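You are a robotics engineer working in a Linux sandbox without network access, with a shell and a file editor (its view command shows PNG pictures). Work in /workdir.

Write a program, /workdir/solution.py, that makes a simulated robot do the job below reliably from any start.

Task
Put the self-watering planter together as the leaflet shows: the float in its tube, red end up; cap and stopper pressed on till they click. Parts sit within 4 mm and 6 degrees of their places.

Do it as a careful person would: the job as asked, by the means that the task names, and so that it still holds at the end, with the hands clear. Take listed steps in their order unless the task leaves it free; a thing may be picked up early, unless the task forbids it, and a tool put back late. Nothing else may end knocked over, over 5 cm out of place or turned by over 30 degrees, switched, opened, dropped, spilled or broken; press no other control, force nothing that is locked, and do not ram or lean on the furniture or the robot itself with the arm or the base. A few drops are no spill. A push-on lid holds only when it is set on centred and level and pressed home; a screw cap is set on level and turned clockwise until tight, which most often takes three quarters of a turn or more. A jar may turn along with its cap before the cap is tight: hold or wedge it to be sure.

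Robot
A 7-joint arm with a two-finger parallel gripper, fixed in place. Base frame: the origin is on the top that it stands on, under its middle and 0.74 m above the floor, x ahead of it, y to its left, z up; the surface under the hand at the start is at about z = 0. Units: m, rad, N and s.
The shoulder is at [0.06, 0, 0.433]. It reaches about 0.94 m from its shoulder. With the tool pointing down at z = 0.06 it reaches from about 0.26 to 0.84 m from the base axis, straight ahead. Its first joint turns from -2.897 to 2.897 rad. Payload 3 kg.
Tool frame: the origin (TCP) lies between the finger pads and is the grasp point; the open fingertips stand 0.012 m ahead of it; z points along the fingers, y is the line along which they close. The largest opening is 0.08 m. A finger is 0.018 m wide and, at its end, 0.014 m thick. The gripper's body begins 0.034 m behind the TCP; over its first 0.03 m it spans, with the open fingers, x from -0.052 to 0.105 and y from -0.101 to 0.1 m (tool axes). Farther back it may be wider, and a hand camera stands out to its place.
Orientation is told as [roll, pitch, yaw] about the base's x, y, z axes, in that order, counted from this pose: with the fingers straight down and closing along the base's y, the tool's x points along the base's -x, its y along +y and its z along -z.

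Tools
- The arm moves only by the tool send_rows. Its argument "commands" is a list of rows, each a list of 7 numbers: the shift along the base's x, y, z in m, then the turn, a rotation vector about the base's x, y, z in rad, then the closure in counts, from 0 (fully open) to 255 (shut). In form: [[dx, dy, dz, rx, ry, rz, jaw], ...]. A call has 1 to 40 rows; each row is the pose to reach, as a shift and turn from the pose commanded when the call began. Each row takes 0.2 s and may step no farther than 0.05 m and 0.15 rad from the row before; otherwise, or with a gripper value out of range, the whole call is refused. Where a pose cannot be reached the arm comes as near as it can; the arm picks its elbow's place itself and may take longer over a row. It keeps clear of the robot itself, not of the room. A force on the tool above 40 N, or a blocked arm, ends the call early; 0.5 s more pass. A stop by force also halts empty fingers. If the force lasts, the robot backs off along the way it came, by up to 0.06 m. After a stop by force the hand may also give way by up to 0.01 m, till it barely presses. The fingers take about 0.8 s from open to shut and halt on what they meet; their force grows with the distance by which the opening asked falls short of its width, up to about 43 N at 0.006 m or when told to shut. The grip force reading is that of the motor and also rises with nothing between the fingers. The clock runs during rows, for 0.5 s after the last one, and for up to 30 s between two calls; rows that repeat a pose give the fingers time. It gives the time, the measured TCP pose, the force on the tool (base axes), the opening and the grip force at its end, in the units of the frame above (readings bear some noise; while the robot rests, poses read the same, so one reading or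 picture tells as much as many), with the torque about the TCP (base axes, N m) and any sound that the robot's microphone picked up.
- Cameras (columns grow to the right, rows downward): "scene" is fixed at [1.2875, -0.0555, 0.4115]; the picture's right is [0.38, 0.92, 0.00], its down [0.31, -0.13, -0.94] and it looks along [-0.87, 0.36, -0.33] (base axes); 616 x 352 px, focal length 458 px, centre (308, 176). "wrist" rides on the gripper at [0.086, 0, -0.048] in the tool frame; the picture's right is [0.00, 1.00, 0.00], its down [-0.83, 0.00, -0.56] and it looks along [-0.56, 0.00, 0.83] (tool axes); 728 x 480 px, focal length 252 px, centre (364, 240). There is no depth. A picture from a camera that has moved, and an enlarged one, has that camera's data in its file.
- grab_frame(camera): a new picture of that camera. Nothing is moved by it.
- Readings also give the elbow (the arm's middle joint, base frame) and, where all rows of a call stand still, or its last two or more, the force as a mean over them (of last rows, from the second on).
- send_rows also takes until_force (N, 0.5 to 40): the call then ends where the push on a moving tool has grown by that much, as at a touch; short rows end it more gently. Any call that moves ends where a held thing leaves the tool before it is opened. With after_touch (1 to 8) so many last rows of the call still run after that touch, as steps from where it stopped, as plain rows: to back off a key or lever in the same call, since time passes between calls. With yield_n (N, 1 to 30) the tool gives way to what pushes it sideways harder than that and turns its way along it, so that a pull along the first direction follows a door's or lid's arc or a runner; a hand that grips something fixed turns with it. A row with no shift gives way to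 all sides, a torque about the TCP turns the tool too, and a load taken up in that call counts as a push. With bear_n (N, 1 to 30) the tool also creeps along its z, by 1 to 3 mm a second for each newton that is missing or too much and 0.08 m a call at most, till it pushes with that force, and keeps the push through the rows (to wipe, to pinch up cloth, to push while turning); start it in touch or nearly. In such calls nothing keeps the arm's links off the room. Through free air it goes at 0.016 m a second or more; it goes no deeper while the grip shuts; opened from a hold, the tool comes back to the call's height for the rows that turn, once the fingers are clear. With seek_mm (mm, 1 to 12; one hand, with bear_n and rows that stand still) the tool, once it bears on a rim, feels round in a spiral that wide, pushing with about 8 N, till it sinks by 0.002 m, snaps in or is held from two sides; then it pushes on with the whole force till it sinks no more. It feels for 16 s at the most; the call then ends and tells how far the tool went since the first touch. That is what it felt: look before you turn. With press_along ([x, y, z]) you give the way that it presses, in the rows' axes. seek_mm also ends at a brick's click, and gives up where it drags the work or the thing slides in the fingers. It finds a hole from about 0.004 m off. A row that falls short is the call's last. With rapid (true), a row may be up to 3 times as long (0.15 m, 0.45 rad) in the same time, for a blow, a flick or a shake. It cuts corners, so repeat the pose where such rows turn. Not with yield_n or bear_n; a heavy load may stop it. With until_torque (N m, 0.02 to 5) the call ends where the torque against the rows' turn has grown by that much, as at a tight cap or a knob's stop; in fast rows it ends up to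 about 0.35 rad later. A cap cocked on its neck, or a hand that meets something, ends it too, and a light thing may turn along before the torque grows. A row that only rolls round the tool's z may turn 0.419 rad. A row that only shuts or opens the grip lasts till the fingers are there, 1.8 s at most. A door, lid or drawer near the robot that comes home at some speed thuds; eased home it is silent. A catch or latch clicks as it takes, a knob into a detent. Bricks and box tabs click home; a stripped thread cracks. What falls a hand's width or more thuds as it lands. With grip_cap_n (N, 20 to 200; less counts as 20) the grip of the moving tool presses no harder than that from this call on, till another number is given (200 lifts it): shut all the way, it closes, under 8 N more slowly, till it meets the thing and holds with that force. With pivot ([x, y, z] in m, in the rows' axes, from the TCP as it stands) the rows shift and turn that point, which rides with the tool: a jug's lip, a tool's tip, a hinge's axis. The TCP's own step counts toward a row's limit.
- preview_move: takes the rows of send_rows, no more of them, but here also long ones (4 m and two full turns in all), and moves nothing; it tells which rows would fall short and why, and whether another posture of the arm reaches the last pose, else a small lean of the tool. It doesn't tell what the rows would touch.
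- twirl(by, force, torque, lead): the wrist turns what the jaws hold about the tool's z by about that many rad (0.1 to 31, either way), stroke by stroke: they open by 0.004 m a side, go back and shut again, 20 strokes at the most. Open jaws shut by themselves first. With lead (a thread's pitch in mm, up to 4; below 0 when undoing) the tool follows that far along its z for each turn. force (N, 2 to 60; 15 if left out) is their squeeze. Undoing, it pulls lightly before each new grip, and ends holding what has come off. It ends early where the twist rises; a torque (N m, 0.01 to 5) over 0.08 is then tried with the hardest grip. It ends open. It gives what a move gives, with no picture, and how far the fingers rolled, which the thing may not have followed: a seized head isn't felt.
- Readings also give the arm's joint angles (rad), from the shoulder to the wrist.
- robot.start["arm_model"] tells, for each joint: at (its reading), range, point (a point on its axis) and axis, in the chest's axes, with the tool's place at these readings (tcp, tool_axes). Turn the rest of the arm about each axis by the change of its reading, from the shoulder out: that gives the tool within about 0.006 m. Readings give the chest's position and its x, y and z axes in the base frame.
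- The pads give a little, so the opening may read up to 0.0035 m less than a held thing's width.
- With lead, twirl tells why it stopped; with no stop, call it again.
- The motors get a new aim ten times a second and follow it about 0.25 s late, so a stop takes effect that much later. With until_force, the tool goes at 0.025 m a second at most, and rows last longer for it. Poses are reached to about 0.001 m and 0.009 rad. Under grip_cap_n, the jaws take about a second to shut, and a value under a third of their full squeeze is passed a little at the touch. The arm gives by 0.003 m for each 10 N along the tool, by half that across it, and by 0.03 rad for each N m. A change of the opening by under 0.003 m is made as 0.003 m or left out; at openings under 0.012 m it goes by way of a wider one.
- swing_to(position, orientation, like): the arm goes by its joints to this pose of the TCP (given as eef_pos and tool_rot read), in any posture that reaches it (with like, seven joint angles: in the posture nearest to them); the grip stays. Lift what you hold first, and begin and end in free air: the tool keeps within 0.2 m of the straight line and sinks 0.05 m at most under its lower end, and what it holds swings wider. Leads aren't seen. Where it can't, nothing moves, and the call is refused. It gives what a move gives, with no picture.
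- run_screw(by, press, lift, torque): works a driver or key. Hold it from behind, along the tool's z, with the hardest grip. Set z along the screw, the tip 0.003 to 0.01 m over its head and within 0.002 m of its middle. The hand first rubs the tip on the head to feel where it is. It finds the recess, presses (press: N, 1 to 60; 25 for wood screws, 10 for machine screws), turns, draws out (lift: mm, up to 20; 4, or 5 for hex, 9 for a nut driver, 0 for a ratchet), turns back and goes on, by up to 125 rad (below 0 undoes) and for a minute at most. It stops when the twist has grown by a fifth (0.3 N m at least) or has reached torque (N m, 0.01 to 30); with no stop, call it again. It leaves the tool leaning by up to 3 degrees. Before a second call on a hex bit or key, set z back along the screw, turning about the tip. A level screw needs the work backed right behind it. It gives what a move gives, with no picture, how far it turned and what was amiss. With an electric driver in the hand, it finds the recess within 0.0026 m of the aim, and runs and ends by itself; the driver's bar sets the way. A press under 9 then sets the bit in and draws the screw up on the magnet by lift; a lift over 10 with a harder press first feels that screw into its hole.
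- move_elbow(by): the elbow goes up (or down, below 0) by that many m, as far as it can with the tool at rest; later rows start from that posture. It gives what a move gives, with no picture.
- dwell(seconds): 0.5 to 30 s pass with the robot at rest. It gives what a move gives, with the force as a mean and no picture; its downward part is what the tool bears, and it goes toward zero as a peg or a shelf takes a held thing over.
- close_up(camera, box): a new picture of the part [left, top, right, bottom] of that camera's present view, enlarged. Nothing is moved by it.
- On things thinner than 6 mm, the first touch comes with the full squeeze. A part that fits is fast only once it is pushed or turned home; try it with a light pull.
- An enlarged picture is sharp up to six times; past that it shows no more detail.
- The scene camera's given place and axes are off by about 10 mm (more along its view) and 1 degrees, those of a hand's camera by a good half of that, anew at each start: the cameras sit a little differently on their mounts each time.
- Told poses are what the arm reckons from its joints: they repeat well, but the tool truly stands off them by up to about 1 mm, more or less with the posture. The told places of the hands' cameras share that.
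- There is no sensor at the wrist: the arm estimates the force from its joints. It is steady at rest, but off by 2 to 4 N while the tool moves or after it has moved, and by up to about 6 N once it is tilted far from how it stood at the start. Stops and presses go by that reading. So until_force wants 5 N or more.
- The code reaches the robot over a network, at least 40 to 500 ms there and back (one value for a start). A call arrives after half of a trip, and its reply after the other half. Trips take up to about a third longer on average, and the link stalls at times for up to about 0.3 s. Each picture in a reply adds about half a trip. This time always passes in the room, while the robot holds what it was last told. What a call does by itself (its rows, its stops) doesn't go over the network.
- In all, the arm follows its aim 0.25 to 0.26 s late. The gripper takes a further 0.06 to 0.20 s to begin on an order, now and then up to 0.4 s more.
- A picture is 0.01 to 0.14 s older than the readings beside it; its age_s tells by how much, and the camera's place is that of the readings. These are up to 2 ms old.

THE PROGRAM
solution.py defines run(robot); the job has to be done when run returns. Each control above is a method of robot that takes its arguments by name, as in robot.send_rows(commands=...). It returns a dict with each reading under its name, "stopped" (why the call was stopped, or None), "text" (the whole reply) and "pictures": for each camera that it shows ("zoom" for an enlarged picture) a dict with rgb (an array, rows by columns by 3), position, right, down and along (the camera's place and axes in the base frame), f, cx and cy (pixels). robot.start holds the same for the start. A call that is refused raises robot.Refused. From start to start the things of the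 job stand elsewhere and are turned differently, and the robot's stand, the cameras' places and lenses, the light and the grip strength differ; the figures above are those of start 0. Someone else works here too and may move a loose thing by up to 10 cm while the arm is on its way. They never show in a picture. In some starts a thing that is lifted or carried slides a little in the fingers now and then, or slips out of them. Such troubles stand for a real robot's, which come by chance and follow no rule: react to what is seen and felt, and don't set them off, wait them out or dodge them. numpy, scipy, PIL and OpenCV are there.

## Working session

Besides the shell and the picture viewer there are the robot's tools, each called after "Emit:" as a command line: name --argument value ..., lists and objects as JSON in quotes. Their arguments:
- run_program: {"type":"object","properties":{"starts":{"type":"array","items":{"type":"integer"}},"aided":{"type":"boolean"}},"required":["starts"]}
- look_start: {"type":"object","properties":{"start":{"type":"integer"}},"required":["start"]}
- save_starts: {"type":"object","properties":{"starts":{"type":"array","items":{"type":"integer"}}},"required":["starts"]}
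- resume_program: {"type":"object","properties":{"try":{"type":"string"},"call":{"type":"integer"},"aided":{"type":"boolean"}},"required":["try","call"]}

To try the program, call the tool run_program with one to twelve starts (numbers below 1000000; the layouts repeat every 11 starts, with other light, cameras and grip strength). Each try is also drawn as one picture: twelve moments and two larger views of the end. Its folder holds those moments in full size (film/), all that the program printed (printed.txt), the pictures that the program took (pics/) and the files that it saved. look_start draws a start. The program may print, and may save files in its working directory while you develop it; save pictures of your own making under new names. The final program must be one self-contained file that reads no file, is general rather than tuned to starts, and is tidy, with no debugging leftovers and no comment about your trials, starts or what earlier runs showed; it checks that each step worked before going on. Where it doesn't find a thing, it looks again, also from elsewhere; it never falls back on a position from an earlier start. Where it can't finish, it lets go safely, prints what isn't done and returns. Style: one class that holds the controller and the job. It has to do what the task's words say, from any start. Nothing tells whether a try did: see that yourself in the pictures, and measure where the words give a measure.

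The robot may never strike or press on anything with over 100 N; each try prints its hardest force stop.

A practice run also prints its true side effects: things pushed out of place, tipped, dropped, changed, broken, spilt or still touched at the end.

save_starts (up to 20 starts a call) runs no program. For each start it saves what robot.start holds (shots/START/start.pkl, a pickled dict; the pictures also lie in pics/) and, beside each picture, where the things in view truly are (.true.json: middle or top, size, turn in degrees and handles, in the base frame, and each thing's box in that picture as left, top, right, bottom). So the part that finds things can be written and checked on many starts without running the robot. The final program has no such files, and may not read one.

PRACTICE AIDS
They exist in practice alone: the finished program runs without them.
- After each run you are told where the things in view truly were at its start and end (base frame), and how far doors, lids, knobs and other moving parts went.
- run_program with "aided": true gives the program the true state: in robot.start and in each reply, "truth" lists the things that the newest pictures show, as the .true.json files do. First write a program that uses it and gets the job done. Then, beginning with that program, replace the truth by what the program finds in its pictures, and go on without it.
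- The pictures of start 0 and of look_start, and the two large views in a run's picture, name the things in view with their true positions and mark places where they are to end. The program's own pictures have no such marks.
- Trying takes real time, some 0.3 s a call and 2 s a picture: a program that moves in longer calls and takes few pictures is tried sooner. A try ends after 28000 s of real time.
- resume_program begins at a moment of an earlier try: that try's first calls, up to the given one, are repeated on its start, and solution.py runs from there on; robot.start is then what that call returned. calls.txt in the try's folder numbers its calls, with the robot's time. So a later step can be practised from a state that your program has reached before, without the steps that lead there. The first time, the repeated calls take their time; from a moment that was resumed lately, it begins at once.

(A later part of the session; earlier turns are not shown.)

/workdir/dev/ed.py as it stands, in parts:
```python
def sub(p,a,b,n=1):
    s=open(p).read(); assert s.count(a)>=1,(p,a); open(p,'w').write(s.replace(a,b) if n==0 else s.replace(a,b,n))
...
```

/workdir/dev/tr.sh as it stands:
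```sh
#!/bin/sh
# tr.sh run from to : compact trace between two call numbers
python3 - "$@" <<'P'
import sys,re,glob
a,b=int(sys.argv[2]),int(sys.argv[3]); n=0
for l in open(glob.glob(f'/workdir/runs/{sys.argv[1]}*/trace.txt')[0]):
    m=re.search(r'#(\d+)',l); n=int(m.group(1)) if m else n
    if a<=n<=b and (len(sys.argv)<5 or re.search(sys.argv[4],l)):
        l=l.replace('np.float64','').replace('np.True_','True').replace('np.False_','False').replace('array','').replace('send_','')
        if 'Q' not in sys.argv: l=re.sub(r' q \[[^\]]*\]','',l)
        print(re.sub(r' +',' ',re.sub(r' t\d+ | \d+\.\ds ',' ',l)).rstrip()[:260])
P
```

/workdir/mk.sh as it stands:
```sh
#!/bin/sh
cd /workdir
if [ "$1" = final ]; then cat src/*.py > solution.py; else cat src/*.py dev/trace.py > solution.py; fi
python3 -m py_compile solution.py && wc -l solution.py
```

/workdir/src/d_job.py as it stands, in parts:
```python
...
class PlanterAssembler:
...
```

```bash
cd /workdir && sed -n 800,1170p src/d_job.py
```

```text
            share, fit = outline(view, TROUGH, trough).share, align([view], TROUGH, trough, (0.002, 0.002, 0, 0, 0, 0))
            return share < 0.15 or contrast(view, TROUGH, trough)[0] > 0.12 or support(view, TROUGH, fit) > 0.5 * share
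        place = align([view], DECK.seated, self.deck.place, (0.004, 0.004, 0, 0, 0, 0.02))
        line = outline(view, DECK.seated, place)
        seen = len(line.points) > 20 and support(view, DECK.seated, place) > 0.35 * min(1, line.share / 0.6)
        if seen and self.pose[4] > -0.55:
            self.shift_assembly(self.deck, place)
        return seen or support(view, TROUGH, align([view], TROUGH, trough, (0.002, 0.002, 0, 0, 0, 0.01))) > 0.4

    def sight_load(self, view):
        """Measures how the held thing lies: it may slide and swing between the pads, and turn about its own axis."""
        kind, tool, place = self.held.part, tool_frame(self.pose), self.load_place()
        forward = np.cross(tool[:3, 1], place[:3, 2])
        pivot = frame(tool[:3, 3], np.stack([forward, np.cross(place[:3, 2], forward), place[:3, 2]], 1))
        give = (0.001, 0.0004, 0.002, 0, 0.03, 0.03 * bool(kind.symmetry))
        starts = [(0, place, 0.003), (0.08, place, 0.012)] + [
            (0.1, nudged(place, pivot, np.array([0, 0, -slide, 0, swing, 0])), 0.006)
            for slide, swing in itertools.product((0, 0.008, 0.016), (0, -0.2, 0.2))]
        best = -1
        for doubt, start, reach in starts:
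            if best < 0.85 - doubt:
                fit = align([view], kind, start, give, reach, pivot)
                quality = support(view, kind, fit) - doubt
                if quality > best:
                    best, self.grasp = quality, np.linalg.inv(tool) @ fit

    # ------------------------------------------------------------ handling

    def pick(self, item, plans):
        """Takes a thing, or drags it, by the first hold that plans gives for it; returns that hold, or None."""
        doubted = None
        for _ in range(7):
            if item.missing and not self.find(item):
                return None
            self.unwind()
            hold, planned = next(filter(None, plans(item)), None), item.place
            if hold is None:
                return None
            self.grip(hold.opening)
            if not self.follow(hold.route):
                continue
            found_twice = doubted is not None and norm(doubted[:3, 3] - planned[:3, 3]) < 0.005
            if not self.refresh(self.look(), item) and not found_twice:
                item.missing, doubted = True, planned
                continue
            change = motion(item.part, planned, item.place)
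            if hold.target is None:
                change = frame(apply(item.place, hold.spot) - apply(planned, hold.spot))
            hover, pose, *lift = (pose_of(change @ tool_frame(step), step[3])
                                  for step in (hold.hover, hold.pose, *hold.lift))
            room = self.approaches(pose, self.bodies(hold.opening), self.obstacles(near=pose))[0]
            if norm((pose - hold.pose) * POSE_SCALE) > 0.012 or room < 0.0005 or not self.follow([hover]):
                continue
            if self.descend(pose):
                if hold.target is None:
                    self.drag(item, lift, hold)
                    return hold
                if (found_twice or self.between_fingers(item)) and self.close_on(item, hold, pose):
                    self.move(lift, 0.012)
                    return hold
            item.missing, doubted = True, planned
            self.fumbles.append(pose)
            self.let_go(hold.opening, hold.way)
        return None

    def drag(self, item, path, hold):
        """Takes a lying thing along with the fingertips, which are in or behind it, for as long as it gives way."""
        poses, index = np.array([self.pose, *path]), 0
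        while index < len(path):
            self.move(path[index:], 0.005, until_force=10)
            before, index = index, np.argmin(norm((poses - self.pose) * POSE_SCALE))
            if index < before + 2:
                break
        shift = (self.pose - [hold.pose, *hold.lift][index])[:3] * [1, 1, 0]
        item.place, item.missing = frame(shift) @ hold.trail[index], True
        self.fumbles.append(hold.pose)
        self.let_go(hold.opening, hold.way)

    def descend(self, pose):
        self.creep(pose, 0.004, 7)
        return norm((self.pose - pose) * POSE_SCALE) < 0.004

    def between_fingers(self, item):
        view = self.look()
        place = align([view], item.part, item.place, (0.002, 0.002, 0, 0, 0, 0.02 * bool(item.part.symmetry)), 0.003)
        return norm(place[:3, 3] - item.place[:3, 3]) < 0.004 and (
            contrast(view, item.part, place)[0] > 0.08 or support(view, item.part, place) > 0.3)

    def close_on(self, item, hold, pose):
        """Shuts the fingers on a thing, near the pose of a hold; False where they didn't get it.

        They are not told to shut all the way on a seedling: should its plug slip, they would jam under the leaves.
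        """
        self.grip(hold.width - 0.014 if item.part is SEEDLING else 0)
        if abs(self.reading['finger_gap'] + 0.0015 - hold.width) > 0.005:
            return False
        self.held, self.width, item.takes = item, hold.width, item.takes + 1
        self.grasp = frame(local(tool_frame(self.pose), pose[:3]) * [1, 0, 1]) @ hold.grasp
        item.place = item.origin = tool_frame(pose) @ hold.grasp
        return True

    def nudge(self, handle, change, moved):
        """Grips a seated thing from above and changes the hand's pose a little; False where there is no room for it.

        moved are the things that go along, first the one that carries the others.
        """
        obstacles, options = self.obstacles(moved, handle.place[:3, 3]), []
        for hold in self.holds(handle):
            poses = spread([hold.pose, hold.pose + change], 0.02, 0.1)
            room = min(clearance(pose, self.bodies(hold.opening if pose is poses[-1] else hold.width), obstacles, 0.012)
                       for pose in poses)
            if abs(hold.pose[4:]).max() < 0.3 and room > 0.001 and self.strain(poses[-1]) < 1:
                options.append((hold.cost + 0.012 / room, hold, poses[-1]))
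        for _, hold, end in sorted(options, key=lambda option: option[0])[:8]:
            route = self.route_to(hold.hover, [hold.pose, end])
            if route:
                self.grip(hold.opening)
                if self.follow(route) and self.descend(hold.pose) and self.close_on(handle, hold, hold.pose):
                    self.move([end], 0.005, until_force=10)
                    *shift, _, angle = (self.pose - hold.pose)[:4]
                    self.shift_assembly(moved[0], frame((*shift, 0)) @ moved[0].place @ upright(0, 0, 0, angle))
                self.let_go(hold.opening, hold.way)
                return True
        return False

    def draw_planter_from(self, item):
        """Draws the planter by its neck a little way from a thing that lies close to it; False where that is no help."""
        planter = [self.trough] + [other for other in self.things if other.carrier]
        skin, others = balls(apply(item.place, item.part.skin), 0.0), self.obstacles(planter)

        def gap(shift, obstacles=skin):
            return distance(frame(shift) @ self.trough.place, TROUGH.bounds, obstacles, 0.1)

        shifts = [shift for shift in ring(0.045, 0, count=12)
                  if gap(shift, others) > min(gap(0 * UP, others), 0.01) and gap(shift) > gap(0 * UP) + 0.025]
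        if not self.deck.carrier or gap(0 * UP) > 0.03 or not shifts:
            return False
        handle = self.stopper if self.stopper.carrier else self.deck
        return self.nudge(handle, np.r_[max(shifts, key=gap), 0, 0, 0], planter) and self.find_planter()

    def insert(self, target):
        """Lowers the held thing into its seat and lets go of it there; False where it is still in the hand or lost."""
        item, carrier, sought, rounds = self.held, target.carrier, False, [7, len(FEELING_SPOTS)]
        for _ in range(6):
            release = self.bring_over(target)
            if not self.held or not rounds:
                return False
            if release is None:
                continue
            around = [apply(self.load_place(), corners(item.part.bounds))]
            around += [apply(self.trough.place, corners(TROUGH.bounds))] if carrier else []
            view = self.look(np.vstack(around))
            self.sight_load(view)
            if carrier and not self.sight_planter(view) and not sought:
                sought = True
                self.find_planter()
                continue
            places = [seat_place(target, release.spin + flip) for flip in (0, item.part.symmetry)]
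            place = max(places, key=lambda option: np.trace(option @ np.linalg.inv(self.load_place())))
            home = pose_of(place @ np.linalg.inv(self.grasp), self.pose[3])
            if norm((home - release.pose)[3:]) > 0.15:
                continue
            if self.lower(target, home, release.drop, FEELING_SPOTS[:rounds.pop(0) if carrier else 1]):
                item.place = frame((self.pose - home)[:3] * [1, 1, 0]) @ place
                self.let_go(release.opening, release.way)
                return True
            if self.held:
                self.move([np.r_[self.pose[:2], max(self.pose[2], release.hover[2]), self.pose[3:]]], 0.01)
        return False

    def bring_over(self, target):
        """Carries the held thing to just over its seat; returns the release that it is ready for."""
        releases = self.releases(self.held, self.grasp, self.width, target, self.pose[3])[:8] if self.held else []
        for release in releases:
            route = (self.route_to(release.hover, [release.pose], self.low_way(release.hover))
                     or self.route_to(release.hover, [release.pose]))
            if route:
                return release if self.follow(route) else None
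        return None

    def lower(self, target, home, drop, spots):
        """Feels for the seat at spots round the aim; True once the load is home, or as near as it is to be let go."""
        self.clicked = False
        for spot in spots:
            aim = shifted(home, spot)
            above = shifted(aim, (target.depth + 0.004) * UP)
            level = max(self.pose[2], above[2])
            way = [np.r_[self.pose[:2], level, self.pose[3:]], np.r_[above[:2], level, above[3:]], above]
            if not self.move(way, 0.01, until_force=15):
                return False
            self.creep(shifted(aim, (drop or -0.003) * UP), 0.0025, 6)
            short = self.pose[2] - home[2] - drop
            if not self.held or short < (0.003 if target.carrier and not target.clicks else 0.005):
                if self.held and target.clicks:
                    self.press(home[2])
                return bool(self.held)
        return False

    def press(self, level):
        """Pushes down ever harder, from about that level, till something clicks; then takes the force off."""
        load = self.held
        for force in (12, 20, 30):
            if self.held is load and not self.clicked:
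                aim = np.r_[self.pose[:2], level - 0.002 - 0.0004 * force, self.pose[3:]]
                self.move([aim], 0.001, until_force=force)
                if self.reading['wrist_force'][2] > 5:
                    self.send([shifted(self.pose, 0.0003 * self.reading['wrist_force'][2] * UP)])

    def press_home(self, item):
        """Presses on a part that hasn't clicked in the grip with the shut fingertips; False where it stays too high."""
        top = apply(item.place, item.part.bounds[0].sum(0) * UP) + finger_boxes(0)[0, :, 2].sum() * UP
        for spin in np.arange(8) * np.pi / 4:
            pose = pose_of(tool_frame(np.r_[top, self.pose[3] + spin, 0, 0]))
            route = not self.clicked and self.route_to(shifted(pose, 0.03 * UP), [pose])
            if route and self.follow(route):
                self.grip(0)
                self.creep(shifted(pose, -0.003 * UP), 0.0025, 6)
                self.press(self.pose[2])
                proud = self.pose[2] - pose[2]
                self.move([route[-1]], 0.012)
                if proud > 0.005 and not self.clicked:
                    item.place = frame(proud * UP) @ item.place
                    return False
                break
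        if not self.clicked:
            print(f'Not sure: the {item.part.name} sits in its place, but was not heard to click.')
        return True

    def let_go(self, opening, way):
        self.held = None
        self.grip(opening)
        self.move([shifted(self.pose, way * back) for back in (0.02, 0.065)], 0.012)

    def put_aside(self):
        """Frees the hand: on the bare table if it can, else by lowering its load till it touches."""
        item = self.held
        for target in self.free_seats(item) if item else ():
            if self.held and self.insert(target):
                item.missing = True
        if self.held:
            self.creep(np.r_[self.pose[:2], 0.02, self.pose[3:]], 0.005, 6)
        if self.held:
            item.place, item.missing = self.load_place(), True
            self.let_go(self.width + 0.018, UP)

    def inspect(self, item, target):
        """Whether a thing is in its seat, as seen from where the hand is, or else from above.

        A view from the side doesn't tell how a seedling is turned.
        """
        looks, place = item.part.seated, seat_place(target)
        for attempt in range(int(item.part is SEEDLING and self.pose[4] < -0.3), 3):
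            if attempt and not self.hover_over(apply(place, item.part.bounds[0].sum(0) * UP), 0.17,
                                               self.pose[3] + np.pi / 2 * (attempt - 1), 0.4 / attempt):
                continue
            view = self.look()
            spins = np.arange(12) * np.pi / 12 if item.part is SEEDLING else [0]
            start = max((item.place @ upright(0, 0, 0, spin) for spin in spins),
                        key=lambda spun: contrast(view, looks, spun)[0])
            fit = align([view], looks, start, (0.002, 0.002, 0.0005, 0, 0, 0.1 * bool(looks.symmetry)), 0.003)
            if support(view, looks, fit) > 0.35 and norm(fit[:3, 3] - place[:3, 3]) < 0.005:
                item.place = right_way([view], looks, fit) if looks.symmetry else item.place
                return item is not self.deck or abs(askew(item.place, target)) < 1
        if self.find(item) and norm(item.place[:3, 3] - place[:3, 3]) > 0.005:
            return False
        item.place, item.missing = place, False
        return True

    def make_room(self, item):
        """Moves what keeps the hand from a thing, or else pushes the thing into the open; False if it can't."""
        if item.missing:
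            return False
        if self.draw_planter_from(item):
            return True
        for other in self.hindrances(item):
            if self.pick(other, lambda it: self.plans(it, None)):
                self.put_aside()
                self.find(other)
                return True
        stuck = item.place[:3, 3]
        return bool(self.pick(item, lambda it: [self.plan_shove(it)] if norm(it.place[:3, 3] - stuck) < 0.02 else []))

    def build_in(self, target):
        """One step of the leaflet: returns the thing that sits in the seat after it, or None."""
        loose = [other for other in self.things if other.part is target.part and not other.carrier]
        item, failed, misses, self.berth = None, [], 0, WIDE_BERTH
        for _ in range(24):
            item = item or min(loose, key=lambda it: (failed.count(it), it.missing or norm(it.place[:2, 3])))
            hold = self.pick(item, lambda it: self.plans(it, target))
            if hold is None:
                failed.append(item)
                if failed.count(item) == 1:
                    if not item.missing and self.hover_over(item.place[:3, 3], 0.3):
                        item.missing = not self.refresh(self.look(), item)
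                elif not self.make_room(item) and all(failed.count(other) > 1 for other in loose):
                    if self.berth == NARROW_BERTH or item.missing:
                        break
                    self.berth = NARROW_BERTH
                item = None
                continue
            if self.held and self.insert(hold.target):
                item.missing = hold.target is not target
                if not item.missing and self.inspect(item, target) and self.finish(item, target):
                    item.carrier = target.carrier
                    return item
            misses += bool(self.held)
            self.put_aside()
            if misses == 4:
                break
            if hold.target is target:
                self.find_planter()
        return None

    def finish(self, item, target):
        """Gives a seated part its click, or a seedling the turn that the leaflet shows; False where it isn't seated."""
        for _ in range(3 * (item.part is SEEDLING)):
            angle = -askew(item.place, target)
            if abs(angle) < 0.07 or not self.nudge(item, np.array([0, 0, 0, angle, 0, 0]), [item]):
                break
            if not self.inspect(item, target):
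                return False
        return not target.clicks or self.press_home(item)

    def assemble(self):
        """Takes the steps of the leaflet in their order, as far as they work; returns those done and those left."""
        steps = [seat(DECK, self.trough, (0, 0, 0.058), 0.012),
                 seat(STOPPER, self.deck, (0, 0, 0.015), 0.009, clicks=True),
                 seat(TUBE, self.deck, (GAUGE_HOLE, 0, -0.0485), 0.0535),
                 seat(FLOAT, self.tube, (0, 0, 0.004), 0.1, (0.027, 0.045)),
                 seat(CAP, self.tube, (0, 0, 0.094), 0.01, clicks=True),
                 *(seat(BASKET, self.deck, (x, 0, -0.03), 0.035, (0, 0.003)) for x in BASKET_HOLES)]
        done = []
        while steps:
            item = self.build_in(steps[0])
            if item is None:
                break
            done.append((item, steps.pop(0)))
            if item.part is BASKET:
                item.place = self.deck.place @ frame(local(self.deck.place, item.place[:3, 3]))
                steps.append(seat(SEEDLING, item, (0, 0, 0.004), 0.042, (0, 0.0045)))
        return done, steps

    def check_over(self, done):
        """A last look at the seedlings, which a touch may have turned; tells what isn't as the leaflet shows."""
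        for item, target in done:
            if item.part is SEEDLING:
                self.hover_over(item.place[:3, 3] + 0.07 * UP, 0.22)
                if not (self.inspect(item, target) and self.finish(item, target)):
                    print('Not done: a seedling is no longer in its basket.')
                elif abs(askew(item.place, target)) > 0.1:
                    print('Not done: a seedling is in its basket, but is turned askew.')

    def run(self):
        self.survey()
        if self.trough.missing or not self.find_planter():
            print('Not done: the trough was not found, so nothing is assembled.')
            return
        if not self.board.missing and local(self.trough.place, self.board.place[:3, 3])[0] < 0:
            self.trough.place = self.trough.place @ upright(0, 0, 0, np.pi)
        done, left = self.assemble()
        self.check_over(done)
        for step in left[:1]:
            print(f'Not done: the {step.part.name} is not in its place, nor is what follows it in the leaflet.')
        self.hover_over(self.trough.place[:3, 3], 0.36)


def run(robot):
    PlanterAssembler(robot).run()
```

```bash
cd /workdir && cat dev/trace.py; cat dev/k.sh dev/s.sh dev/v.sh dev/ed.py
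```

```text
# ---- development only
import pickle, time, os
_LOG=[]; _T={'truth':[]}
_N={'planter trough':'trough','planter deck':'deck','filler stopper':'stopper','gauge tube':'tube','gauge float':'float','gauge cap':'cap','net basket':'basket','seedling plug':'seedling','seedling board':'board'}
np.set_printoptions(precision=3,suppress=True,linewidth=200)
_F=open('trace.txt','w')
def _p(*a): print(*a,file=_F,flush=True)
def _err(item,place=None):
    place=item.place if place is None else place
    if place is None: return 'None'
    c=apply(place,item.part.middle if item.part is not BOARD else [0,0,.018]); L=[t for t in _T['truth'] if _N.get(t['name'])==item.part.name]
    if not L: return '%s@%s'%(item.part.name,c)
    t=min(L,key=lambda t:norm(c-t['centre']))
    return '%s@%s err%s'%(item.part.name,c,((c-t['centre'])*1e3).round(1))+(' dyaw%.1f'%np.degrees(wrap(heading(place)-np.radians(t['yaw']),item.part.symmetry)) if item.part.symmetry else '')+' tilt%.1f/%s'%(np.degrees(tilt(place)),t['tilt'])
class _Proxy:
    def __init__(s,r): s._r=r; s.start=r.start; s.Refused=r.Refused; s.n=0
    def __getattr__(s,name):
        def f(**k):
            s.n+=1
            A=_T.get('A'); D=_T.get('drop')
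            if name=='send_rows' and D and A.held and _T.get('carry') and A.held.part.name in D and D[A.held.part.name]:
                rows=[list(x) for x in k['commands']]; f=D[A.held.part.name].pop(0)
                if f>=0:
                    i=min(len(rows)-1,int(f if f>=1 else f*len(rows))); j=255*(1-(A.width+0.012)/0.08)
                    rows=rows[:i+1]+[x[:6]+[j] for x in (rows[i+1:]+[rows[-1]]*5)[:4]]
                    s._r.send_rows(commands=rows[-40:] if len(rows)<=40 else rows[:40]); k=dict(commands=[[0]*6+[A.jaw]]); _p('DROP',A.held.part.name,i)
            try: r=getattr(s._r,name)(**k)
            except s._r.Refused as e: _p('   #%d REFUSED'%s.n,name,str(e)[:200]); raise
            if r.get('truth') and r.get('pictures'): _T['truth']=r['truth']
            A=_T.get('A')
            if name=='preview_move':
                if r.get('would fall short'): _p('   #%d preview %d rows:'%(s.n,len(k['commands'])),str(r['would fall short'])[:130])
            elif name in('grab_frame','close_up'):
                _LOG.append(dict(tag='c%d'%s.n,pics={k:dict(p,rgb=cv2.imencode('.jpg',p['rgb'],[1,97])[1].tobytes()) for k,p in r['pictures'].items()},gains=A.gains,pos=A.reading['eef_pos'],rot=A.reading['tool_rot'],gap=A.reading['finger_gap'],truth=_T['truth'],mount=A.mount,grasp=A.grasp,held=A.held and A.held.part.name,places=[(t.part.name,t.place) for t in A.things]))
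            else:
                _p('   #%d t%.0f %s'%(s.n,r['time'],name[:5]),np.array(r['eef_pos']),np.array(r['tool_rot'][::-1]).round(2),'gap',r['finger_gap'],'G%.0f'%r['grip_force'],'F',r['wrist_force'],'q',np.array(r['joint angles']).round(1),k.get('until_force',''),r.get('heard') or '',(r['stopped'] or '').replace('the force on the tool changed by as much as was asked','touch').split(';')[0][11:120],(r['text'][:300] if 'seek_mm' in k else ''))
            return r
        return f
def _wrap(name,show):
    f=getattr(PlanterAssembler,name)
    def g(self,*a,**k):
        t0=time.process_time(); r=f(self,*a,**k)
        _p(name,'#%d'%self.robot.n,'%.1fs'%(time.process_time()-t0),show(self,r,*a)); return r
    setattr(PlanterAssembler,name,g)
_wrap('study',lambda s,r,*a:(s.mount[:3,3]*1e3).round(1).tolist()+[t.part.name for t in s.things if t.missing])
_wrap('survey',lambda s,r:'\n   '+'\n   '.join(_err(t) for t in s.things))
_wrap('plan',lambda s,r,i,t,h:(i.part.name,r and (r.pose,round(r.opening,3),r.way,round(r.cost,2))))
_wrap('plan_tow',lambda s,r,h:r and (r.pose,len(r.lift),r.lift[-1],r.spot))
_wrap('drag',lambda s,r,i,*a:_err(i))
_wrap('plan_shove',lambda s,r,h:r and (r.pose,r.lift[-1]-r.pose))
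_wrap('refresh',lambda s,r,v,i:(r,_err(i)))
_wrap('find',lambda s,r,i:(r,_err(i)))
_wrap('pick',lambda s,r,i,t:(bool(r),i.part.name,'drag' if r and not r.target else 'aside' if r and not r.target.carrier else ''))
_wrap('find_planter',lambda s,r:(r,_err(s.trough)))
_wrap('between_fingers',lambda s,r,i:(r,_err(i)))
_wrap('sight_load',lambda s,r,v:(_err(s.held,tool_frame(s.pose)@s.grasp),round(support(v,s.held.part,tool_frame(s.pose)@s.grasp),2)))
_wrap('sight_planter',lambda s,r,v:(r,_err(s.deck if s.deck.carrier else s.trough)))
_wrap('insert',lambda s,r,t:(r,t.part.name))
_wrap('lower',lambda s,r,t,h,d,sp:(r,t.part.name,((s.pose-h)[:3]*1e3).round(1),round(d*1e3),h[3:].round(2)))
_wrap('inspect',lambda s,r,i,t:(r,_err(i),(local(t.carrier.place@t.offset,i.place[:3,3])*1e3).round(1)))
for _n in globals().get('_MORE',()): _wrap(_n,lambda s,r,*a:str(r)[:60])
_send=PlanterAssembler.send
def _send2(s,poses,**o):
    r=_send(s,poses,**o)
    if not s.reading['stopped']: _p('      off',((s.pose-poses[-1])*1e3).round(1).tolist())
    return r
PlanterAssembler.send=_send2
_bring=PlanterAssembler.bring_over
def _bring2(s,t):
    _T['carry']=bool(t.carrier)
    try: return _bring(s,t)
    finally: _T['carry']=False
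PlanterAssembler.bring_over=_bring2
_locate=locate
def locate(views,looks,hints,ground):
    r=_locate(views,looks,hints,ground); _p('locate',len(views),len(hints),round(r[0],2),apply(r[1],looks.middle),round(np.degrees(tilt(r[1])))); return r
_wrap('low_way',lambda s,r,g:np.array(r)[:,:4].round(2).tolist() if r else r)
_wrap('nudge',lambda s,r,i,c,m:(r,c,_err(m[0])))
_wrap('press_home',lambda s,r,i:(r,s.clicked))
_PARTS={p.name:p for p in (TROUGH,BOARD,DECK,STOPPER,TUBE,FLOAT,CAP,BASKET,SEEDLING)}
_build=PlanterAssembler.build_in; _T['done']=[]; _T['skip']=[]
def _build2(s,target):
    if _T['skip']:
        i=_T['skip'].pop(0); _T['done'].append(i)
        if i<0: r=thing(-1,target.part); r.place=seat_place(target); return r
        return s.things[i]
    ids=[id(t) for t in s.things]
    st={k:v for k,v in vars(s).items() if k not in('robot','things','trough','deck','stopper','cap','float','board','tube','held')}
    pickle.dump(dict(st=st,things=[(t.place,t.carrier and ids.index(id(t.carrier)),t.missing) for t in s.things],done=_T['done'],pics=_T['pics']),open('state_%d.pkl'%s.robot.n,'wb'))
    _p('STEP #%d'%s.robot.n,target.part.name)
    r=_build(s,target) if target.carrier.carrier or target.carrier is s.trough else None
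    if not r and _T['drop'] and target.part is not DECK:
        print('FAIL',target.part.name); r=thing(-1,target.part); r.place=seat_place(target); _T['done'].append(-1); return r
    if r: _T['done'].append(ids.index(id(r)))
    return r
PlanterAssembler.build_in=_build2
def run(robot):
    P=_Proxy(robot); S=None
    rng=np.random.default_rng(int(robot.start['pictures']['wrist']['rgb'].sum()) if 'pictures' in robot.start and robot.start['pictures'] else 0)
    R=lambda:float(rng.integers(1,5)) if rng.random()<0.7 else float(rng.uniform(0.2,0.9))
    _T['drop']=eval(open('/workdir/dev/drops.txt').read(),dict(R=R))
    if robot.start['time']>1:
        path=open('/workdir/dev/resume.txt').read().strip(); S=pickle.load(open(path,'rb')); P.n=int(path.split('_')[-1][:-4])
        P.start=dict(robot.start,pictures=S['pics'])
    _T['pics']={'wrist':P.start['pictures']['wrist']}
    A=_T['A']=PlanterAssembler(P)
    if S:
        vars(A).update(S['st']); _T['skip']=list(S['done'])
        for t,(p,c,m) in zip(A.things,S["things"]): t.place,t.carrier,t.missing=p,None if c is None else A.things[c],m
        A.berth=WIDE_BERTH; A.fumbles=getattr(A,'fumbles',[]); A.survey=lambda:vars(A).pop('survey'); A.find_planter=lambda:bool(vars(A).pop('find_planter'))
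    if S and os.path.exists('/workdir/dev/exp.py'): A.run=lambda:exec(open('/workdir/dev/exp.py').read(),dict(globals(),A=A))
    try: A.run()
    finally: pickle.dump(_LOG,open('log.pkl','wb'))
#!/bin/sh
# key lines of a run between two regexes
grep -v "      off" runs/$1*/trace.txt | grep -v "^plan #.*None" | grep -v "^   #" | grep -v "^low_way\|^locate\|^between_f.*True\|^sight_planter.*True" | sed 's/np.float64//g; s/array//g; s/  */ /g' | sed -n "/$2/,/${3:-ZZZ}/p" | cut -c1-${W:-170} | head -${N:-60}
#!/bin/sh
for r in "$@"; do for d in /workdir/runs/$r*; do n=$(basename $d); echo "== $n"; /workdir/dev/tr.sh $n 0 9999 "^(STEP|DROP|locate|twist|lower|find |find_pl.*False|put|pick.*(aside|False)|between.*False|sight_pl.*False|inspect.*(seedl|False)|plan.*None)|block|limit|left the|REFUS" | sed -E "s/@\[[^]]*\]//; s/tilt0.0\/0//; s/^STEP (#[0-9]+) (.*)/\n\1\2:/; s/^lower #[0-9]+ \((True|False), '[a-z]+', \((\[[^]]*\])\).*/\1\2/; s/^ *(#[0-9]+) .*left the tool.*/\1 LEFT/; s/^(inspect.*), \(\[.*/\1/" | tr -d "'(),"| cut -c1-140 | tr '\n' ' ' | sed -E 's/ +/ /g; s/True//g; s/ #[0-9]+ ([a-z]+) None/ NONE/g; s/(plan NONE )+/noplan /g; s/ locate [0-9] [0-9]+/ L/g'; echo; cat $d/printed.txt; done; done
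#!/bin/sh
# v.sh RUN [from-regex] : trace with preview lists cut
grep -v "off \[" /workdir/runs/$1*/trace.txt | sed -n "/${2:-STEP}/,\$p" | sed 's/ (1 is at the shoulder)//; s/the arm would meet the robot.s body/BODY/; s/send_ //; s/gap 0.0[78][0-9]* //' | cut -c1-${W:-160} | awk '/preview/{n++; if(n>'${N:-2}') next} !/preview/{n=0} {print}'
def sub(p,a,b,n=1):
    s=open(p).read(); assert s.count(a)>=1,(p,a); open(p,'w').write(s.replace(a,b) if n==0 else s.replace(a,b,n))
def between(p,a,b,new):
    s=open(p).read(); i=s.index(a); j=s.index(b,i); open(p,'w').write(s[:i]+new+s[j:])
A,B,C,D=('/workdir/src/a_geometry.py','/workdir/src/b_parts.py','/workdir/src/c_vision.py','/workdir/src/d_job.py'); T='/workdir/dev/trace.py'
```

```bash
cd /workdir && python3 - <<'E'
exec(open('dev/ed.py').read())
sub(D,'"""Draws the planter by its neck a little way from a thing that lies close to it; False where that is no help."""','"""Draws the planter by its neck a little way from a thing that lies close by; False where that is no help."""')
E
awk 'length>120 {print FILENAME": "FNR}' src/*.py; echo '{}' > dev/drops.txt; ./mk.sh; ls runs/063_start239 runs/063_start238 runs/063_start237; W=200 dev/v.sh 063_start239 'STEP #72' | head -60; echo /workdir/runs/063_start239/state_72.pkl > dev/resume.txt
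```

```text
2304 solution.py
runs/063_start237:
calls.txt
film
film.png
log.pkl
pics
printed.txt
solution.py
state_277.pkl
state_30.pkl
state_323.pkl
state_340.pkl
state_459.pkl
state_48.pkl
state_76.pkl
trace.txt

runs/063_start238:
calls.txt
film
film.png
log.pkl
pics
printed.txt
solution.py
state_110.pkl
state_138.pkl
state_30.pkl
state_48.pkl
state_68.pkl
state_777.pkl
state_857.pkl
state_903.pkl
state_934.pkl
trace.txt

runs/063_start239:
calls.txt
film
film.png
log.pkl
pics
printed.txt
solution.py
state_26.pkl
state_398.pkl
state_447.pkl
state_496.pkl
state_543.pkl
state_699.pkl
state_72.pkl
state_779.pkl
state_816.pkl
trace.txt
STEP #72 stopper
plan #73 5.6s ('stopper', (array([ 0.352,  0.687,  0.034,  2.225, -0.32 ,  0.   ]), np.float64(0.049), array([ 0.191, -0.25 ,  0.949]), np.float64(3.19)))
   #74 t203 [0.013 0.449 0.146] [0.49 0.7  0.  ] gap 0.0486 G0 F [1.7, 0.8, -1.5] q [1.3 0.5 0.2 2.2 0.6 0.9 0.5]    
   #75 t209 [0.362 0.673 0.086] [ 2.22 -0.32  0.  ] gap 0.0486 G0 F [-0.1, 1.9, 2.3] q [ 0.8  1.1  0.4  1.4 -0.   0.6 -1.2]    
refresh #76 0.2s (True, 'stopper@[0.352 0.689 0.021] err[-1.4  2.6 -0. ] tilt0.0/0')
   #77 t211 [0.362 0.675 0.087] [ 2.22 -0.32  0.  ] gap 0.0486 G0 F [0.7, 1.8, 1.4] q [ 0.8  1.1  0.4  1.4 -0.   0.6 -1.2]    
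   #78 t215 [0.352 0.688 0.034] [ 2.22 -0.33  0.  ] gap 0.0486 G0 F [-0.4, 0.2, 3.5] q [ 0.9  1.2  0.3  1.3 -0.   0.6 -1.2] 7   
between_fingers #79 0.1s (np.True_, 'stopper@[0.352 0.689 0.021] err[-1.4  2.6 -0. ] tilt0.0/0')
   #80 t217 [0.352 0.688 0.033] [ 2.23 -0.32 -0.01] gap 0.0294 G32 F [-0.1, 0.1, 2.5] q [ 0.9  1.2  0.3  1.3 -0.   0.5 -1.2]    
   #81 t219 [0.351 0.689 0.073] [ 2.22 -0.32  0.  ] gap 0.0294 G31 F [-0.2, 1.6, 0.4] q [ 0.9  1.2  0.4  1.3 -0.   0.6 -1.2]    
pick #81 10.3s (True, 'stopper', '')
low_way #81 0.6s [[0.42, 0.62, 0.07, 2.22], [0.08, 0.38, 0.07, 2.06]]
   #83 t229 [0.014 0.448 0.133] [ 2.06 -0.32  0.  ] gap 0.0294 G32 F [1.0, -0.3, 1.7] q [ 1.1  0.5  0.5  2.6  0.4 -0.2 -0.9]    
sight_load #84 0.0s ('stopper@[0.014 0.449 0.121] err[-1.4  2.8  0. ] tilt1.8/1', np.float64(0.79))
sight_planter #84 0.0s (np.True_, 'deck@[0.014 0.45  0.071] err[-0.4  1.   0.9] dyaw-0.0 tilt0.0/0')
   #85 t232 [0.015 0.449 0.11 ] [ 2.06 -0.36  0.  ] gap 0.0294 G32 F [0.5, 1.3, 1.5] q [ 1.1  0.6  0.6  2.6  0.4 -0.4 -0.9] 15   
   #86 t234 [0.014 0.449 0.097] [ 2.06 -0.36  0.  ] gap 0.0294 G32 F [0.5, 1.9, 3.6] q [ 1.1  0.7  0.5  2.6  0.4 -0.4 -0.9] 6  row 9: touch 
   #87 t236 [0.014 0.449 0.097] [ 2.06 -0.36  0.  ] gap 0.0294 G32 F [0.1, 0.9, 2.9] q [ 1.1  0.7  0.5  2.6  0.4 -0.4 -0.9] 12  row 6: touch 
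   #88 t239 [0.014 0.449 0.097] [ 2.06 -0.36  0.  ] gap 0.0294 G33 F [-0.5, 1.0, 3.6] q [ 1.1  0.7  0.5  2.6  0.4 -0.4 -0.9] 20  row 10: touch 
   #89 t243 [0.014 0.45  0.092] [ 2.06 -0.36 -0.  ] gap 0.0297 G32 F [-2.2, -2.3, 28.5] q [ 1.1  0.7  0.5  2.6  0.3 -0.4 -0.9] 30   
   #90 t244 [0.014 0.45  0.092] [ 2.06 -0.36  0.  ] gap 0.0297 G32 F [-1.7, 3.6, 5.7] q [ 1.1  0.7  0.5  2.6  0.3 -0.4 -0.9]    
lower #90 0.0s (False, 'stopper', array([-0. ,  0.7, -5.1]), 0, array([ 2.06, -0.36,  0.  ]))
   #91 t246 [0.014 0.448 0.131] [ 2.05 -0.36  0.  ] gap 0.0297 G32 F [0.8, 2.8, -2.1] q [ 1.1  0.5  0.6  2.7  0.4 -0.3 -0.9]    
low_way #91 0.2s [[0.01, 0.45, 0.13, 2.05], [0.01, 0.45, 0.13, 2.06]]
   #93 t249 [0.014 0.449 0.131] [ 2.05 -0.36  0.  ] gap 0.0297 G32 F [1.0, 1.7, -1.2] q [ 1.1  0.5  0.6  2.7  0.4 -0.3 -0.9]    
sight_load #94 0.1s ('stopper@[0.014 0.451 0.123] err[-2.4  3.5 -0.6] tilt2.1/0', np.float64(0.38))
sight_planter #94 0.0s (np.False_, 'deck@[0.014 0.45  0.071] err[ -1.4   3.  -37.1] dyaw-0.0 tilt0.0/2')
   #96 t254 [0.018 0.441 0.252] [ 2.1 -0.   0. ] gap 0.0297 G32 F [-0.9, 2.0, 0.0] q [ 0.4  0.1  1.3  2.6 -0.1  0.5 -0.4]    
   #99 t261 [0.021 0.456 0.339] [ 0.53  0.2  -0.  ] gap 0.0297 G32 F [-0.3, 1.1, -1.7] q [ 0.2 -0.4  1.4  2.4  0.7  1.1  0.6]    
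   #102 t270 [0.047 0.444 0.339] [ 2.95  0.   -0.  ] gap 0.0297 G33 F [0.2, 0.9, -1.1] q [ 0.8 -0.2  0.8  2.5  0.2  0.8 -1.5]    
   #103 t275 [0.005 0.435 0.3  ] [-2.09  0.2   0.  ] gap 0.0297 G32 F [-0.3, 1.7, 1.2] q [ 1.  -0.2  0.8  2.7  0.1  0.5 -2.5]    
find_planter #104 3.6s (False, 'trough@[0.013 0.448 0.035] err[-3.1 -0.4  0. ] dyaw0.5 tilt0.0/0')
low_way #104 0.2s [[0.01, 0.44, 0.3, 4.19], [0.01, 0.44, 0.3, 4.26]]
   #106 t282 [0.014 0.451 0.127] [-1.87 -0.39  0.  ] gap 0.0297 G33 F [0.9, 0.6, -0.3] q [ 1.1  0.6  0.5  2.3 -0.2  0.8 -2.6]    
sight_load #107 0.2s ('stopper@[0.014 0.451 0.118] err[-1.1 -0.6 -3.2] tilt10.9/3', np.float64(0.36))
sight_planter #107 0.1s (np.False_, 'deck@[0.014 0.45  0.071] err[ -0.4  -1.  -34.1] dyaw-135.0 tilt0.0/4')
low_way #107 0.3s [[0.01, 0.45, 0.13, 4.41], [0.01, 0.45, 0.13, 4.42]]
   #109 t286 [0.015 0.452 0.129] [-1.87 -0.58 -0.  ] gap 0.0297 G32 F [0.7, 1.2, -1.5] q [ 1.   0.7  0.6  2.1 -0.2  1.  -2.7]    
sight_load #110 0.2s ('stopper@[0.014 0.45  0.12 ] err[-0.8 -1.1 -3. ] tilt0.6/14', np.float64(0.39))
sight_planter #110 0.0s (np.False_, 'deck@[0.014 0.45  0.071] err[ -0.4   2.  -37.1] dyaw-135.0 tilt0.0/15')
   #111 t290 [0.014 0.452 0.109] [-1.87 -0.57  0.  ] gap 0.0297 G32 F [1.7, 1.1, 2.8] q [ 1.1  0.7  0.5  2.1 -0.2  1.  -2.7] 15   
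   #112 t291 [0.014 0.452 0.104] [-1.87 -0.57  0.  ] gap 0.0297 G32 F [1.8, 1.5, 2.0] q [ 1.1  0.7  0.5  2.1 -0.2  1.  -2.7] 6  row 5: touch 
   #113 t293 [0.014 0.452 0.104] [-1.87 -0.57  0.  ] gap 0.0297 G32 F [1.7, 2.7, 0.1] q [ 1.1  0.7  0.5  2.1 -0.2  1.  -2.7] 6  row 4: touch 
   #114 t294 [0.016 0.452 0.108] [-1.86 -0.57 -0.  ] gap 0.0297 G32 F [0.9, 1.8, -1.1] q [ 1.1  0.7  0.5  2.1 -0.2  1.  -2.7] 15   
   #115 t296 [0.016 0.452 0.104] [-1.86 -0.57  0.  ] gap 0.0297 G32 F [-1.3, 0.8, 2.0] q [ 1.1  0.7  0.5  2.1 -0.2  1.  -2.7] 6  row 5: touch 
   #116 t298 [0.016 0.452 0.104] [-1.87 -0.57  0.  ] gap 0.0297 G32 F [-0.1, 1.1, 1.9] q [ 1.1  0.7  0.5  2.1 -0.2  1.  -2.7] 6  row 4: touch 
   #117 t299 [0.015 0.453 0.108] [-1.87 -0.58 -0.01] gap 0.0297 G32 F [2.5, 0.5, -2.3] q [ 1.1  0.7  0.5  2.1 -0.2  1.  -2.7] 15   
   #118 t301 [0.015 0.454 0.104] [-1.87 -0.57  0.  ] gap 0.0297 G32 F [2.1, 0.4, 0.9] q [ 1.1  0.7  0.5  2.1 -0.2  1.  -2.7] 6  row 5: touch 
   #119 t302 [0.014 0.454 0.104] [-1.86 -0.57  0.  ] gap 0.0297 G32 F [1.8, 1.5, 1.1] q [ 1.1  0.7  0.5  2.1 -0.2  1.  -2.7] 6  row 4: touch 
   #120 t304 [0.013 0.453 0.108] [-1.86 -0.57  0.  ] gap 0.0297 G32 F [1.2, 1.4, -0.7] q [ 1.1  0.7  0.5  2.1 -0.2  1.  -2.7] 15   
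   #121 t306 [0.014 0.453 0.104] [-1.87 -0.57  0.  ] gap 0.0297 G32 F [1.9, 0.2, 1.3] q [ 1.1  0.7  0.5  2.1 -0.2  1.  -2.7] 6  row 5: touch 
   #122 t307 [0.014 0.453 0.104] [-1.87 -0.57  0.  ] gap 0.0297 G32 F [1.4, 0.1, 1.7] q [ 1.1  0.7  0.5  2.1 -0.2  1.  -2.7] 6  row 4: touch 
   #123 t309 [0.012 0.452 0.108] [-1.87 -0.57  0.  ] gap 0.0297 G32 F [1.2, 2.2, -1.2] q [ 1.1  0.7  0.5  2.1 -0.2  1.  -2.7] 15   
   #124 t311 [0.012 0.452 0.104] [-1.87 -0.57  0.  ] gap 0.0297 G32 F [0.3, 0.6, 2.3] q [ 1.1  0.7  0.5  2.1 -0.2  1.  -2.7] 6  row 5: touch 
   #125 t312 [0.012 0.452 0.104] [-1.87 -0.57  0.  ] gap 0.0297 G32 F [1.0, 1.3, 2.1] q [ 1.1  0.7  0.5  2.1 -0.2  1.  -2.7] 6  row 4: touch 
   #126 t314 [0.014 0.451 0.108] [-1.87 -0.57  0.  ] gap 0.0297 G32 F [1.3, 0.0, -1.6] q [ 1.1  0.7  0.5  2.1 -0.2  1.  -2.7] 15   
   #127 t315 [0.014 0.451 0.104] [-1.87 -0.57  0.  ] gap 0.0297 G32 F [2.1, 0.9, 2.8] q [ 1.1  0.7  0.5  2.1 -0.2  1.  -2.7] 6  row 5: touch 
   #128 t317 [0.014 0.451 0.104] [-1.87 -0.57  0.  ] gap 0.0297 G32 F [1.9, 2.2, 2.5] q [ 1.1  0.7  0.5  2.1 -0.2  1.  -2.7] 6  row 4: touch 
   #129 t318 [0.015 0.451 0.108] [-1.87 -0.57 -0.  ] gap 0.0297 G32 F [1.4, 0.8, -0.2] q [ 1.   0.7  0.5  2.1 -0.2  1.  -2.7] 15   
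   #130 t320 [0.015 0.451 0.104] [-1.87 -0.57  0.  ] gap 0.0297 G32 F [1.4, 3.4, 1.0] q [ 1.1  0.7  0.5  2.1 -0.2  1.  -2.7] 6  row 5: touch 
```

Emit:
resume_program --try "063_start239" --call 72 --aided true

```text
start 239: the program ran to its end; ended at 620 s after 154 calls; force stops 0; side effects: none; picture: runs/064_start239/film.png
truly, at the start (base frame, m): planter trough middle [0.016, 0.448, 0.035], turned 28.0 degrees; planter deck middle [-0.226, 0.197, 0.012], turned 66.0 degrees; gauge tube middle [0.219, 0.552, 0.061], turned 45.0 degrees; gauge float middle [0.262, 0.594, 0.053], turned 45.0 degrees; net basket middle [0.155, 0.601, 0.032], turned 45.0 degrees; seedling plug middle [0.254, 0.7, 0.056], turned 45.0 degrees; net basket middle [0.206, 0.652, 0.032], turned 45.0 degrees; seedling plug middle [0.299, 0.745, 0.056], turned 45.0 degrees; filler stopper middle [0.353, 0.686, 0.021], turned 45.0 degrees; gauge cap middle [0.307, 0.64, 0.016], turned 45.0 degrees; planter leaflet middle [-0.358, 0.409, 0.133], turned 52.0 degrees; yellow t-shirt middle [-0.058, 0.66, 0.032], its own corners (two of the hem, then the upper outer ends) [[0.001, 0.608, 0.001], [-0.056, 0.652, 0.001], [-0.024, 0.765, 0.001], [-0.074, 0.567, 0.001]], the middle of its top edge [-0.102, 0.735, 0.005], 20% lying open
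truly, at the end (base frame, m): planter trough middle [0.016, 0.448, 0.035], turned 28.0 degrees; planter deck middle [0.015, 0.448, 0.07], turned 28.0 degrees; gauge tube middle [0.111, 0.499, 0.062], turned 46.0 degrees; gauge float middle [0.111, 0.498, 0.058], turned 45.0 degrees; net basket middle [0.064, 0.474, 0.051], turned 28.0 degrees; seedling plug middle [0.065, 0.475, 0.079], turned 27.0 degrees; net basket middle [-0.035, 0.424, 0.051], turned 42.0 degrees; seedling plug middle [-0.035, 0.422, 0.079], turned 28.0 degrees; filler stopper middle [0.015, 0.448, 0.084], turned 35.0 degrees; gauge cap middle [0.111, 0.499, 0.111], turned 43.0 degrees; yellow t-shirt middle [-0.058, 0.66, 0.032], its own corners (two of the hem, then the upper outer ends) [[0.001, 0.608, 0.001], [-0.056, 0.652, 0.001], [-0.024, 0.765, 0.001], [-0.074, 0.567, 0.001]], the middle of its top edge [-0.102, 0.735, 0.005], 20% lying open; seedling board middle [0.251, 0.647, 0.018], turned 45.0 degrees
```

```bash
cd /workdir && cat runs/064*/printed.txt; W=200 dev/v.sh 064_start239 'STEP #72' | head -36;  dev/s.sh 064
```

```text
STEP #72 stopper
plan #73 6.5s ('stopper', (array([ 0.352,  0.687,  0.034,  2.225, -0.32 ,  0.   ]), np.float64(0.049), array([ 0.191, -0.25 ,  0.949]), np.float64(3.19)))
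   #74 t204 [0.013 0.449 0.146] [0.49 0.7  0.  ] gap 0.0486 G0 F [1.6, 0.7, -1.5] q [1.3 0.5 0.2 2.2 0.6 0.9 0.5]    
   #75 t210 [0.363 0.673 0.085] [ 2.22 -0.32  0.  ] gap 0.0486 G0 F [-0.5, 1.0, 1.5] q [ 0.8  1.1  0.4  1.4 -0.   0.6 -1.2]    
refresh #76 0.2s (True, 'stopper@[0.352 0.689 0.021] err[-1.1  2.6 -0. ] tilt0.0/0')
   #77 t212 [0.362 0.675 0.086] [ 2.22 -0.32  0.  ] gap 0.0486 G0 F [0.3, 0.1, 0.0] q [ 0.8  1.1  0.4  1.4 -0.   0.6 -1.2]    
   #78 t216 [0.352 0.688 0.034] [ 2.22 -0.32  0.  ] gap 0.0486 G0 F [0.9, 2.0, 1.9] q [ 0.9  1.2  0.3  1.2 -0.   0.6 -1.2] 7   
between_fingers #79 0.1s (np.True_, 'stopper@[0.352 0.689 0.021] err[-1.1  2.6 -0. ] tilt0.0/0')
   #80 t218 [0.353 0.688 0.034] [ 2.23 -0.33 -0.  ] gap 0.029 G32 F [0.6, 2.4, 0.6] q [ 0.9  1.2  0.3  1.3 -0.   0.6 -1.2]    
   #81 t220 [0.351 0.689 0.052] [ 2.22 -0.32  0.01] gap 0.029 G32 F [-0.7, -0.2, -0.8] q [ 0.9  1.2  0.3  1.3 -0.   0.6 -1.2]    
pick #81 11.4s (True, 'stopper', '')
low_way #81 1.4s [[0.35, 0.69, 0.05, 2.22], [0.42, 0.62, 0.05, 2.22], [0.08, 0.38, 0.05, 2.06]]
   #83 t231 [0.014 0.448 0.133] [ 2.06 -0.32 -0.  ] gap 0.029 G31 F [-0.2, 1.7, 2.1] q [ 1.2  0.5  0.5  2.6  0.4 -0.3 -0.9]    
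   #84 t232 [0.015 0.447 0.133] [ 2.06 -0.32 -0.  ] gap 0.029 G32 F [0.0, 0.0, 2.4] q [ 1.2  0.5  0.5  2.7  0.4 -0.3 -0.9]    
sight_load #85 0.0s ('stopper@[0.015 0.447 0.12 ] err[-1.4  1.8  0.3] tilt0.5/1', np.float64(0.87))
sight_planter #85 0.0s (np.True_, 'deck@[0.014 0.45  0.071] err[-0.4  0.8  0.9] dyaw0.1 tilt0.0/0')
   #86 t235 [0.014 0.45  0.11 ] [ 2.06 -0.31  0.  ] gap 0.029 G32 F [-0.3, 1.6, 2.7] q [ 1.2  0.6  0.5  2.6  0.4 -0.3 -0.9] 15   
   #87 t237 [0.014 0.45  0.098] [ 2.06 -0.31 -0.  ] gap 0.029 G32 F [-0.3, 1.7, 2.0] q [ 1.2  0.6  0.5  2.6  0.4 -0.3 -0.9] 6  row 9: touch 
   #88 t239 [0.014 0.45  0.098] [ 2.06 -0.31 -0.  ] gap 0.029 G32 F [1.4, 0.4, 3.4] q [ 1.2  0.6  0.5  2.6  0.4 -0.3 -0.9] 12  row 6: touch 
   #89 t242 [0.014 0.45  0.097] [ 2.06 -0.31 -0.  ] gap 0.029 G32 F [0.7, -0.8, 1.8] q [ 1.2  0.6  0.5  2.6  0.4 -0.3 -0.9] 20 snap row 8: touch 
lower #89 0.0s (True, 'stopper', array([ 0.5,  0.5, -1.5]), 0, array([ 2.06, -0.31, -0.  ]))
   #90 t243 [0.014 0.45  0.097] [ 2.06 -0.31 -0.  ] gap 0.0371 G0 F [-0.3, 0.2, 1.3] q [ 1.2  0.6  0.5  2.6  0.4 -0.3 -0.9]    
   #91 t245 [0.014 0.45  0.162] [ 2.06 -0.31 -0.  ] gap 0.0371 G0 F [-0.3, 0.9, 1.5] q [ 1.2  0.4  0.5  2.7  0.4 -0.2 -0.8]    
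insert #91 2.5s (True, 'stopper')
inspect #92 0.1s (True, 'stopper@[0.014 0.45  0.086] err[-0.9  2.3  1.9] tilt0.0/0', array([0.7, 0.2, 0. ]))
press_home #92 0.0s (True, True)
STEP #92 tube
plan #93 0.8s ('tube', (array([0.218, 0.554, 0.1  , 2.088, 0.   , 0.   ]), np.float64(0.04), array([0., 0., 1.]), np.float64(0.86)))
   #94 t256 [0.014 0.45  0.162] [ 2.06 -0.31 -0.  ] gap 0.0403 G0 F [-0.6, 0.8, 1.3] q [ 1.2  0.4  0.5  2.7  0.4 -0.2 -0.8]    
   #95 t259 [0.218 0.554 0.155] [ 2.09 -0.    0.  ] gap 0.0403 G0 F [0.2, 0.1, 2.1] q [ 1.4  0.5 -0.1  2.1  0.1  0.5 -0.9]    
refresh #96 0.2s (True, 'tube@[0.218 0.553 0.061] err[-1.1  0.5  0. ] tilt0.0/0')
   #97 t261 [0.218 0.552 0.155] [ 2.09 -0.    0.  ] gap 0.0403 G0 F [-0.9, 1.5, 3.2] q [ 1.4  0.5 -0.1  2.1  0.1  0.5 -0.9]    
   #98 t265 [0.218 0.553 0.1  ] [2.09 0.   0.  ] gap 0.0403 G0 F [0.9, 1.3, 2.5] q [ 1.4  0.7 -0.1  2.1  0.1  0.4 -0.9] 7   
between_fingers #99 0.1s (np.True_, 'tube@[0.218 0.553 0.061] err[-1.1  0.5  0. ] tilt0.0/0')
   #100 t266 [0.218 0.553 0.1  ] [2.09 0.   0.  ] gap 0.0217 G32 F [0.8, 1.4, 2.8] q [ 1.4  0.7 -0.1  2.1  0.1  0.4 -0.9]    
   #101 t268 [0.218 0.552 0.145] [2.09 0.01 0.  ] gap 0.0217 G32 F [-0.8, 0.2, 0.2] q [ 1.4  0.6 -0.1  2.1  0.1  0.5 -0.8]    
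== 064_start239
 #72stopper: [ 0.5 0.5 -1.5] #92tube: [ 0.3 -0.5 0.3] #109float: [-0.2 0.1 30.6] #126cap: [0.7 0.3 0.5] #146basket: [-0.4 -0.1 0.3] #163basket: [ 0.3 -0.4 -0.5] #181seedling: [0.4 0.7 0.5] inspect #199  seedling err[-1.5 -0.7 1.1] dyaw0.2 #199seedling: [-0.4 0.8 0.4] inspect #218  seedling err[-1.7 1.6 1.1] dyaw0.6 inspect #221  seedling err[-1.9 0.8 1.2] dyaw0.4 inspect #224  seedling err[-0.2 1.2 1.1] dyaw0.2 
```

```bash
cd /workdir && python3 - <<'E'
exec(open('dev/ed.py').read())
sub(T,"_PARTS={","""_press=PlanterAssembler.press
PlanterAssembler.press=lambda s,l: None if s.held and _T['drop'].get('nopress') else _press(s,l)
_PARTS={""")
E
echo 'dict(nopress=True)' > dev/drops.txt; ./mk.sh
```

```text
2306 solution.py
```

Emit:
resume_program --try "063_start239" --call 72 --aided true

```text
start 239: the program ran to its end; ended at 634 s after 163 calls; force stops 0; side effects: none; picture: runs/065_start239/film.png
truly, at the start (base frame, m): planter trough middle [0.016, 0.448, 0.035], turned 28.0 degrees; planter deck middle [-0.226, 0.197, 0.012], turned 66.0 degrees; gauge tube middle [0.219, 0.552, 0.061], turned 45.0 degrees; gauge float middle [0.262, 0.594, 0.053], turned 45.0 degrees; net basket middle [0.155, 0.601, 0.032], turned 45.0 degrees; seedling plug middle [0.254, 0.7, 0.056], turned 45.0 degrees; net basket middle [0.206, 0.652, 0.032], turned 45.0 degrees; seedling plug middle [0.299, 0.745, 0.056], turned 45.0 degrees; filler stopper middle [0.353, 0.686, 0.021], turned 45.0 degrees; gauge cap middle [0.307, 0.64, 0.016], turned 45.0 degrees; planter leaflet middle [-0.358, 0.409, 0.133], turned 52.0 degrees; yellow t-shirt middle [-0.058, 0.66, 0.032], its own corners (two of the hem, then the upper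 outer ends) [[0.001, 0.608, 0.001], [-0.056, 0.652, 0.001], [-0.024, 0.765, 0.001], [-0.074, 0.567, 0.001]], the middle of its top edge [-0.102, 0.735, 0.005], 20% lying open
truly, at the end (base frame, m): planter trough middle [0.016, 0.448, 0.035], turned 28.0 degrees; planter deck middle [0.015, 0.448, 0.07], turned 27.0 degrees; gauge tube middle [0.111, 0.498, 0.062], turned 44.0 degrees; gauge float middle [0.111, 0.496, 0.058], turned 42.0 degrees; net basket middle [0.064, 0.474, 0.051], turned 28.0 degrees; seedling plug middle [0.065, 0.475, 0.079], turned 27.0 degrees; net basket middle [-0.036, 0.424, 0.051], turned 44.0 degrees; seedling plug middle [-0.035, 0.425, 0.079], turned 29.0 degrees; filler stopper middle [0.015, 0.448, 0.084], turned 35.0 degrees; gauge cap middle [0.111, 0.498, 0.111], turned 43.0 degrees; yellow t-shirt middle [-0.058, 0.66, 0.032], its own corners (two of the hem, then the upper outer ends) [[0.001, 0.608, 0.001], [-0.056, 0.652, 0.001], [-0.024, 0.765, 0.001], [-0.074, 0.567, 0.001]], the middle of its top edge [-0.102, 0.735, 0.005], 20% lying open; seedling board middle [0.251, 0.647, 0.018], turned 45.0 degrees
```

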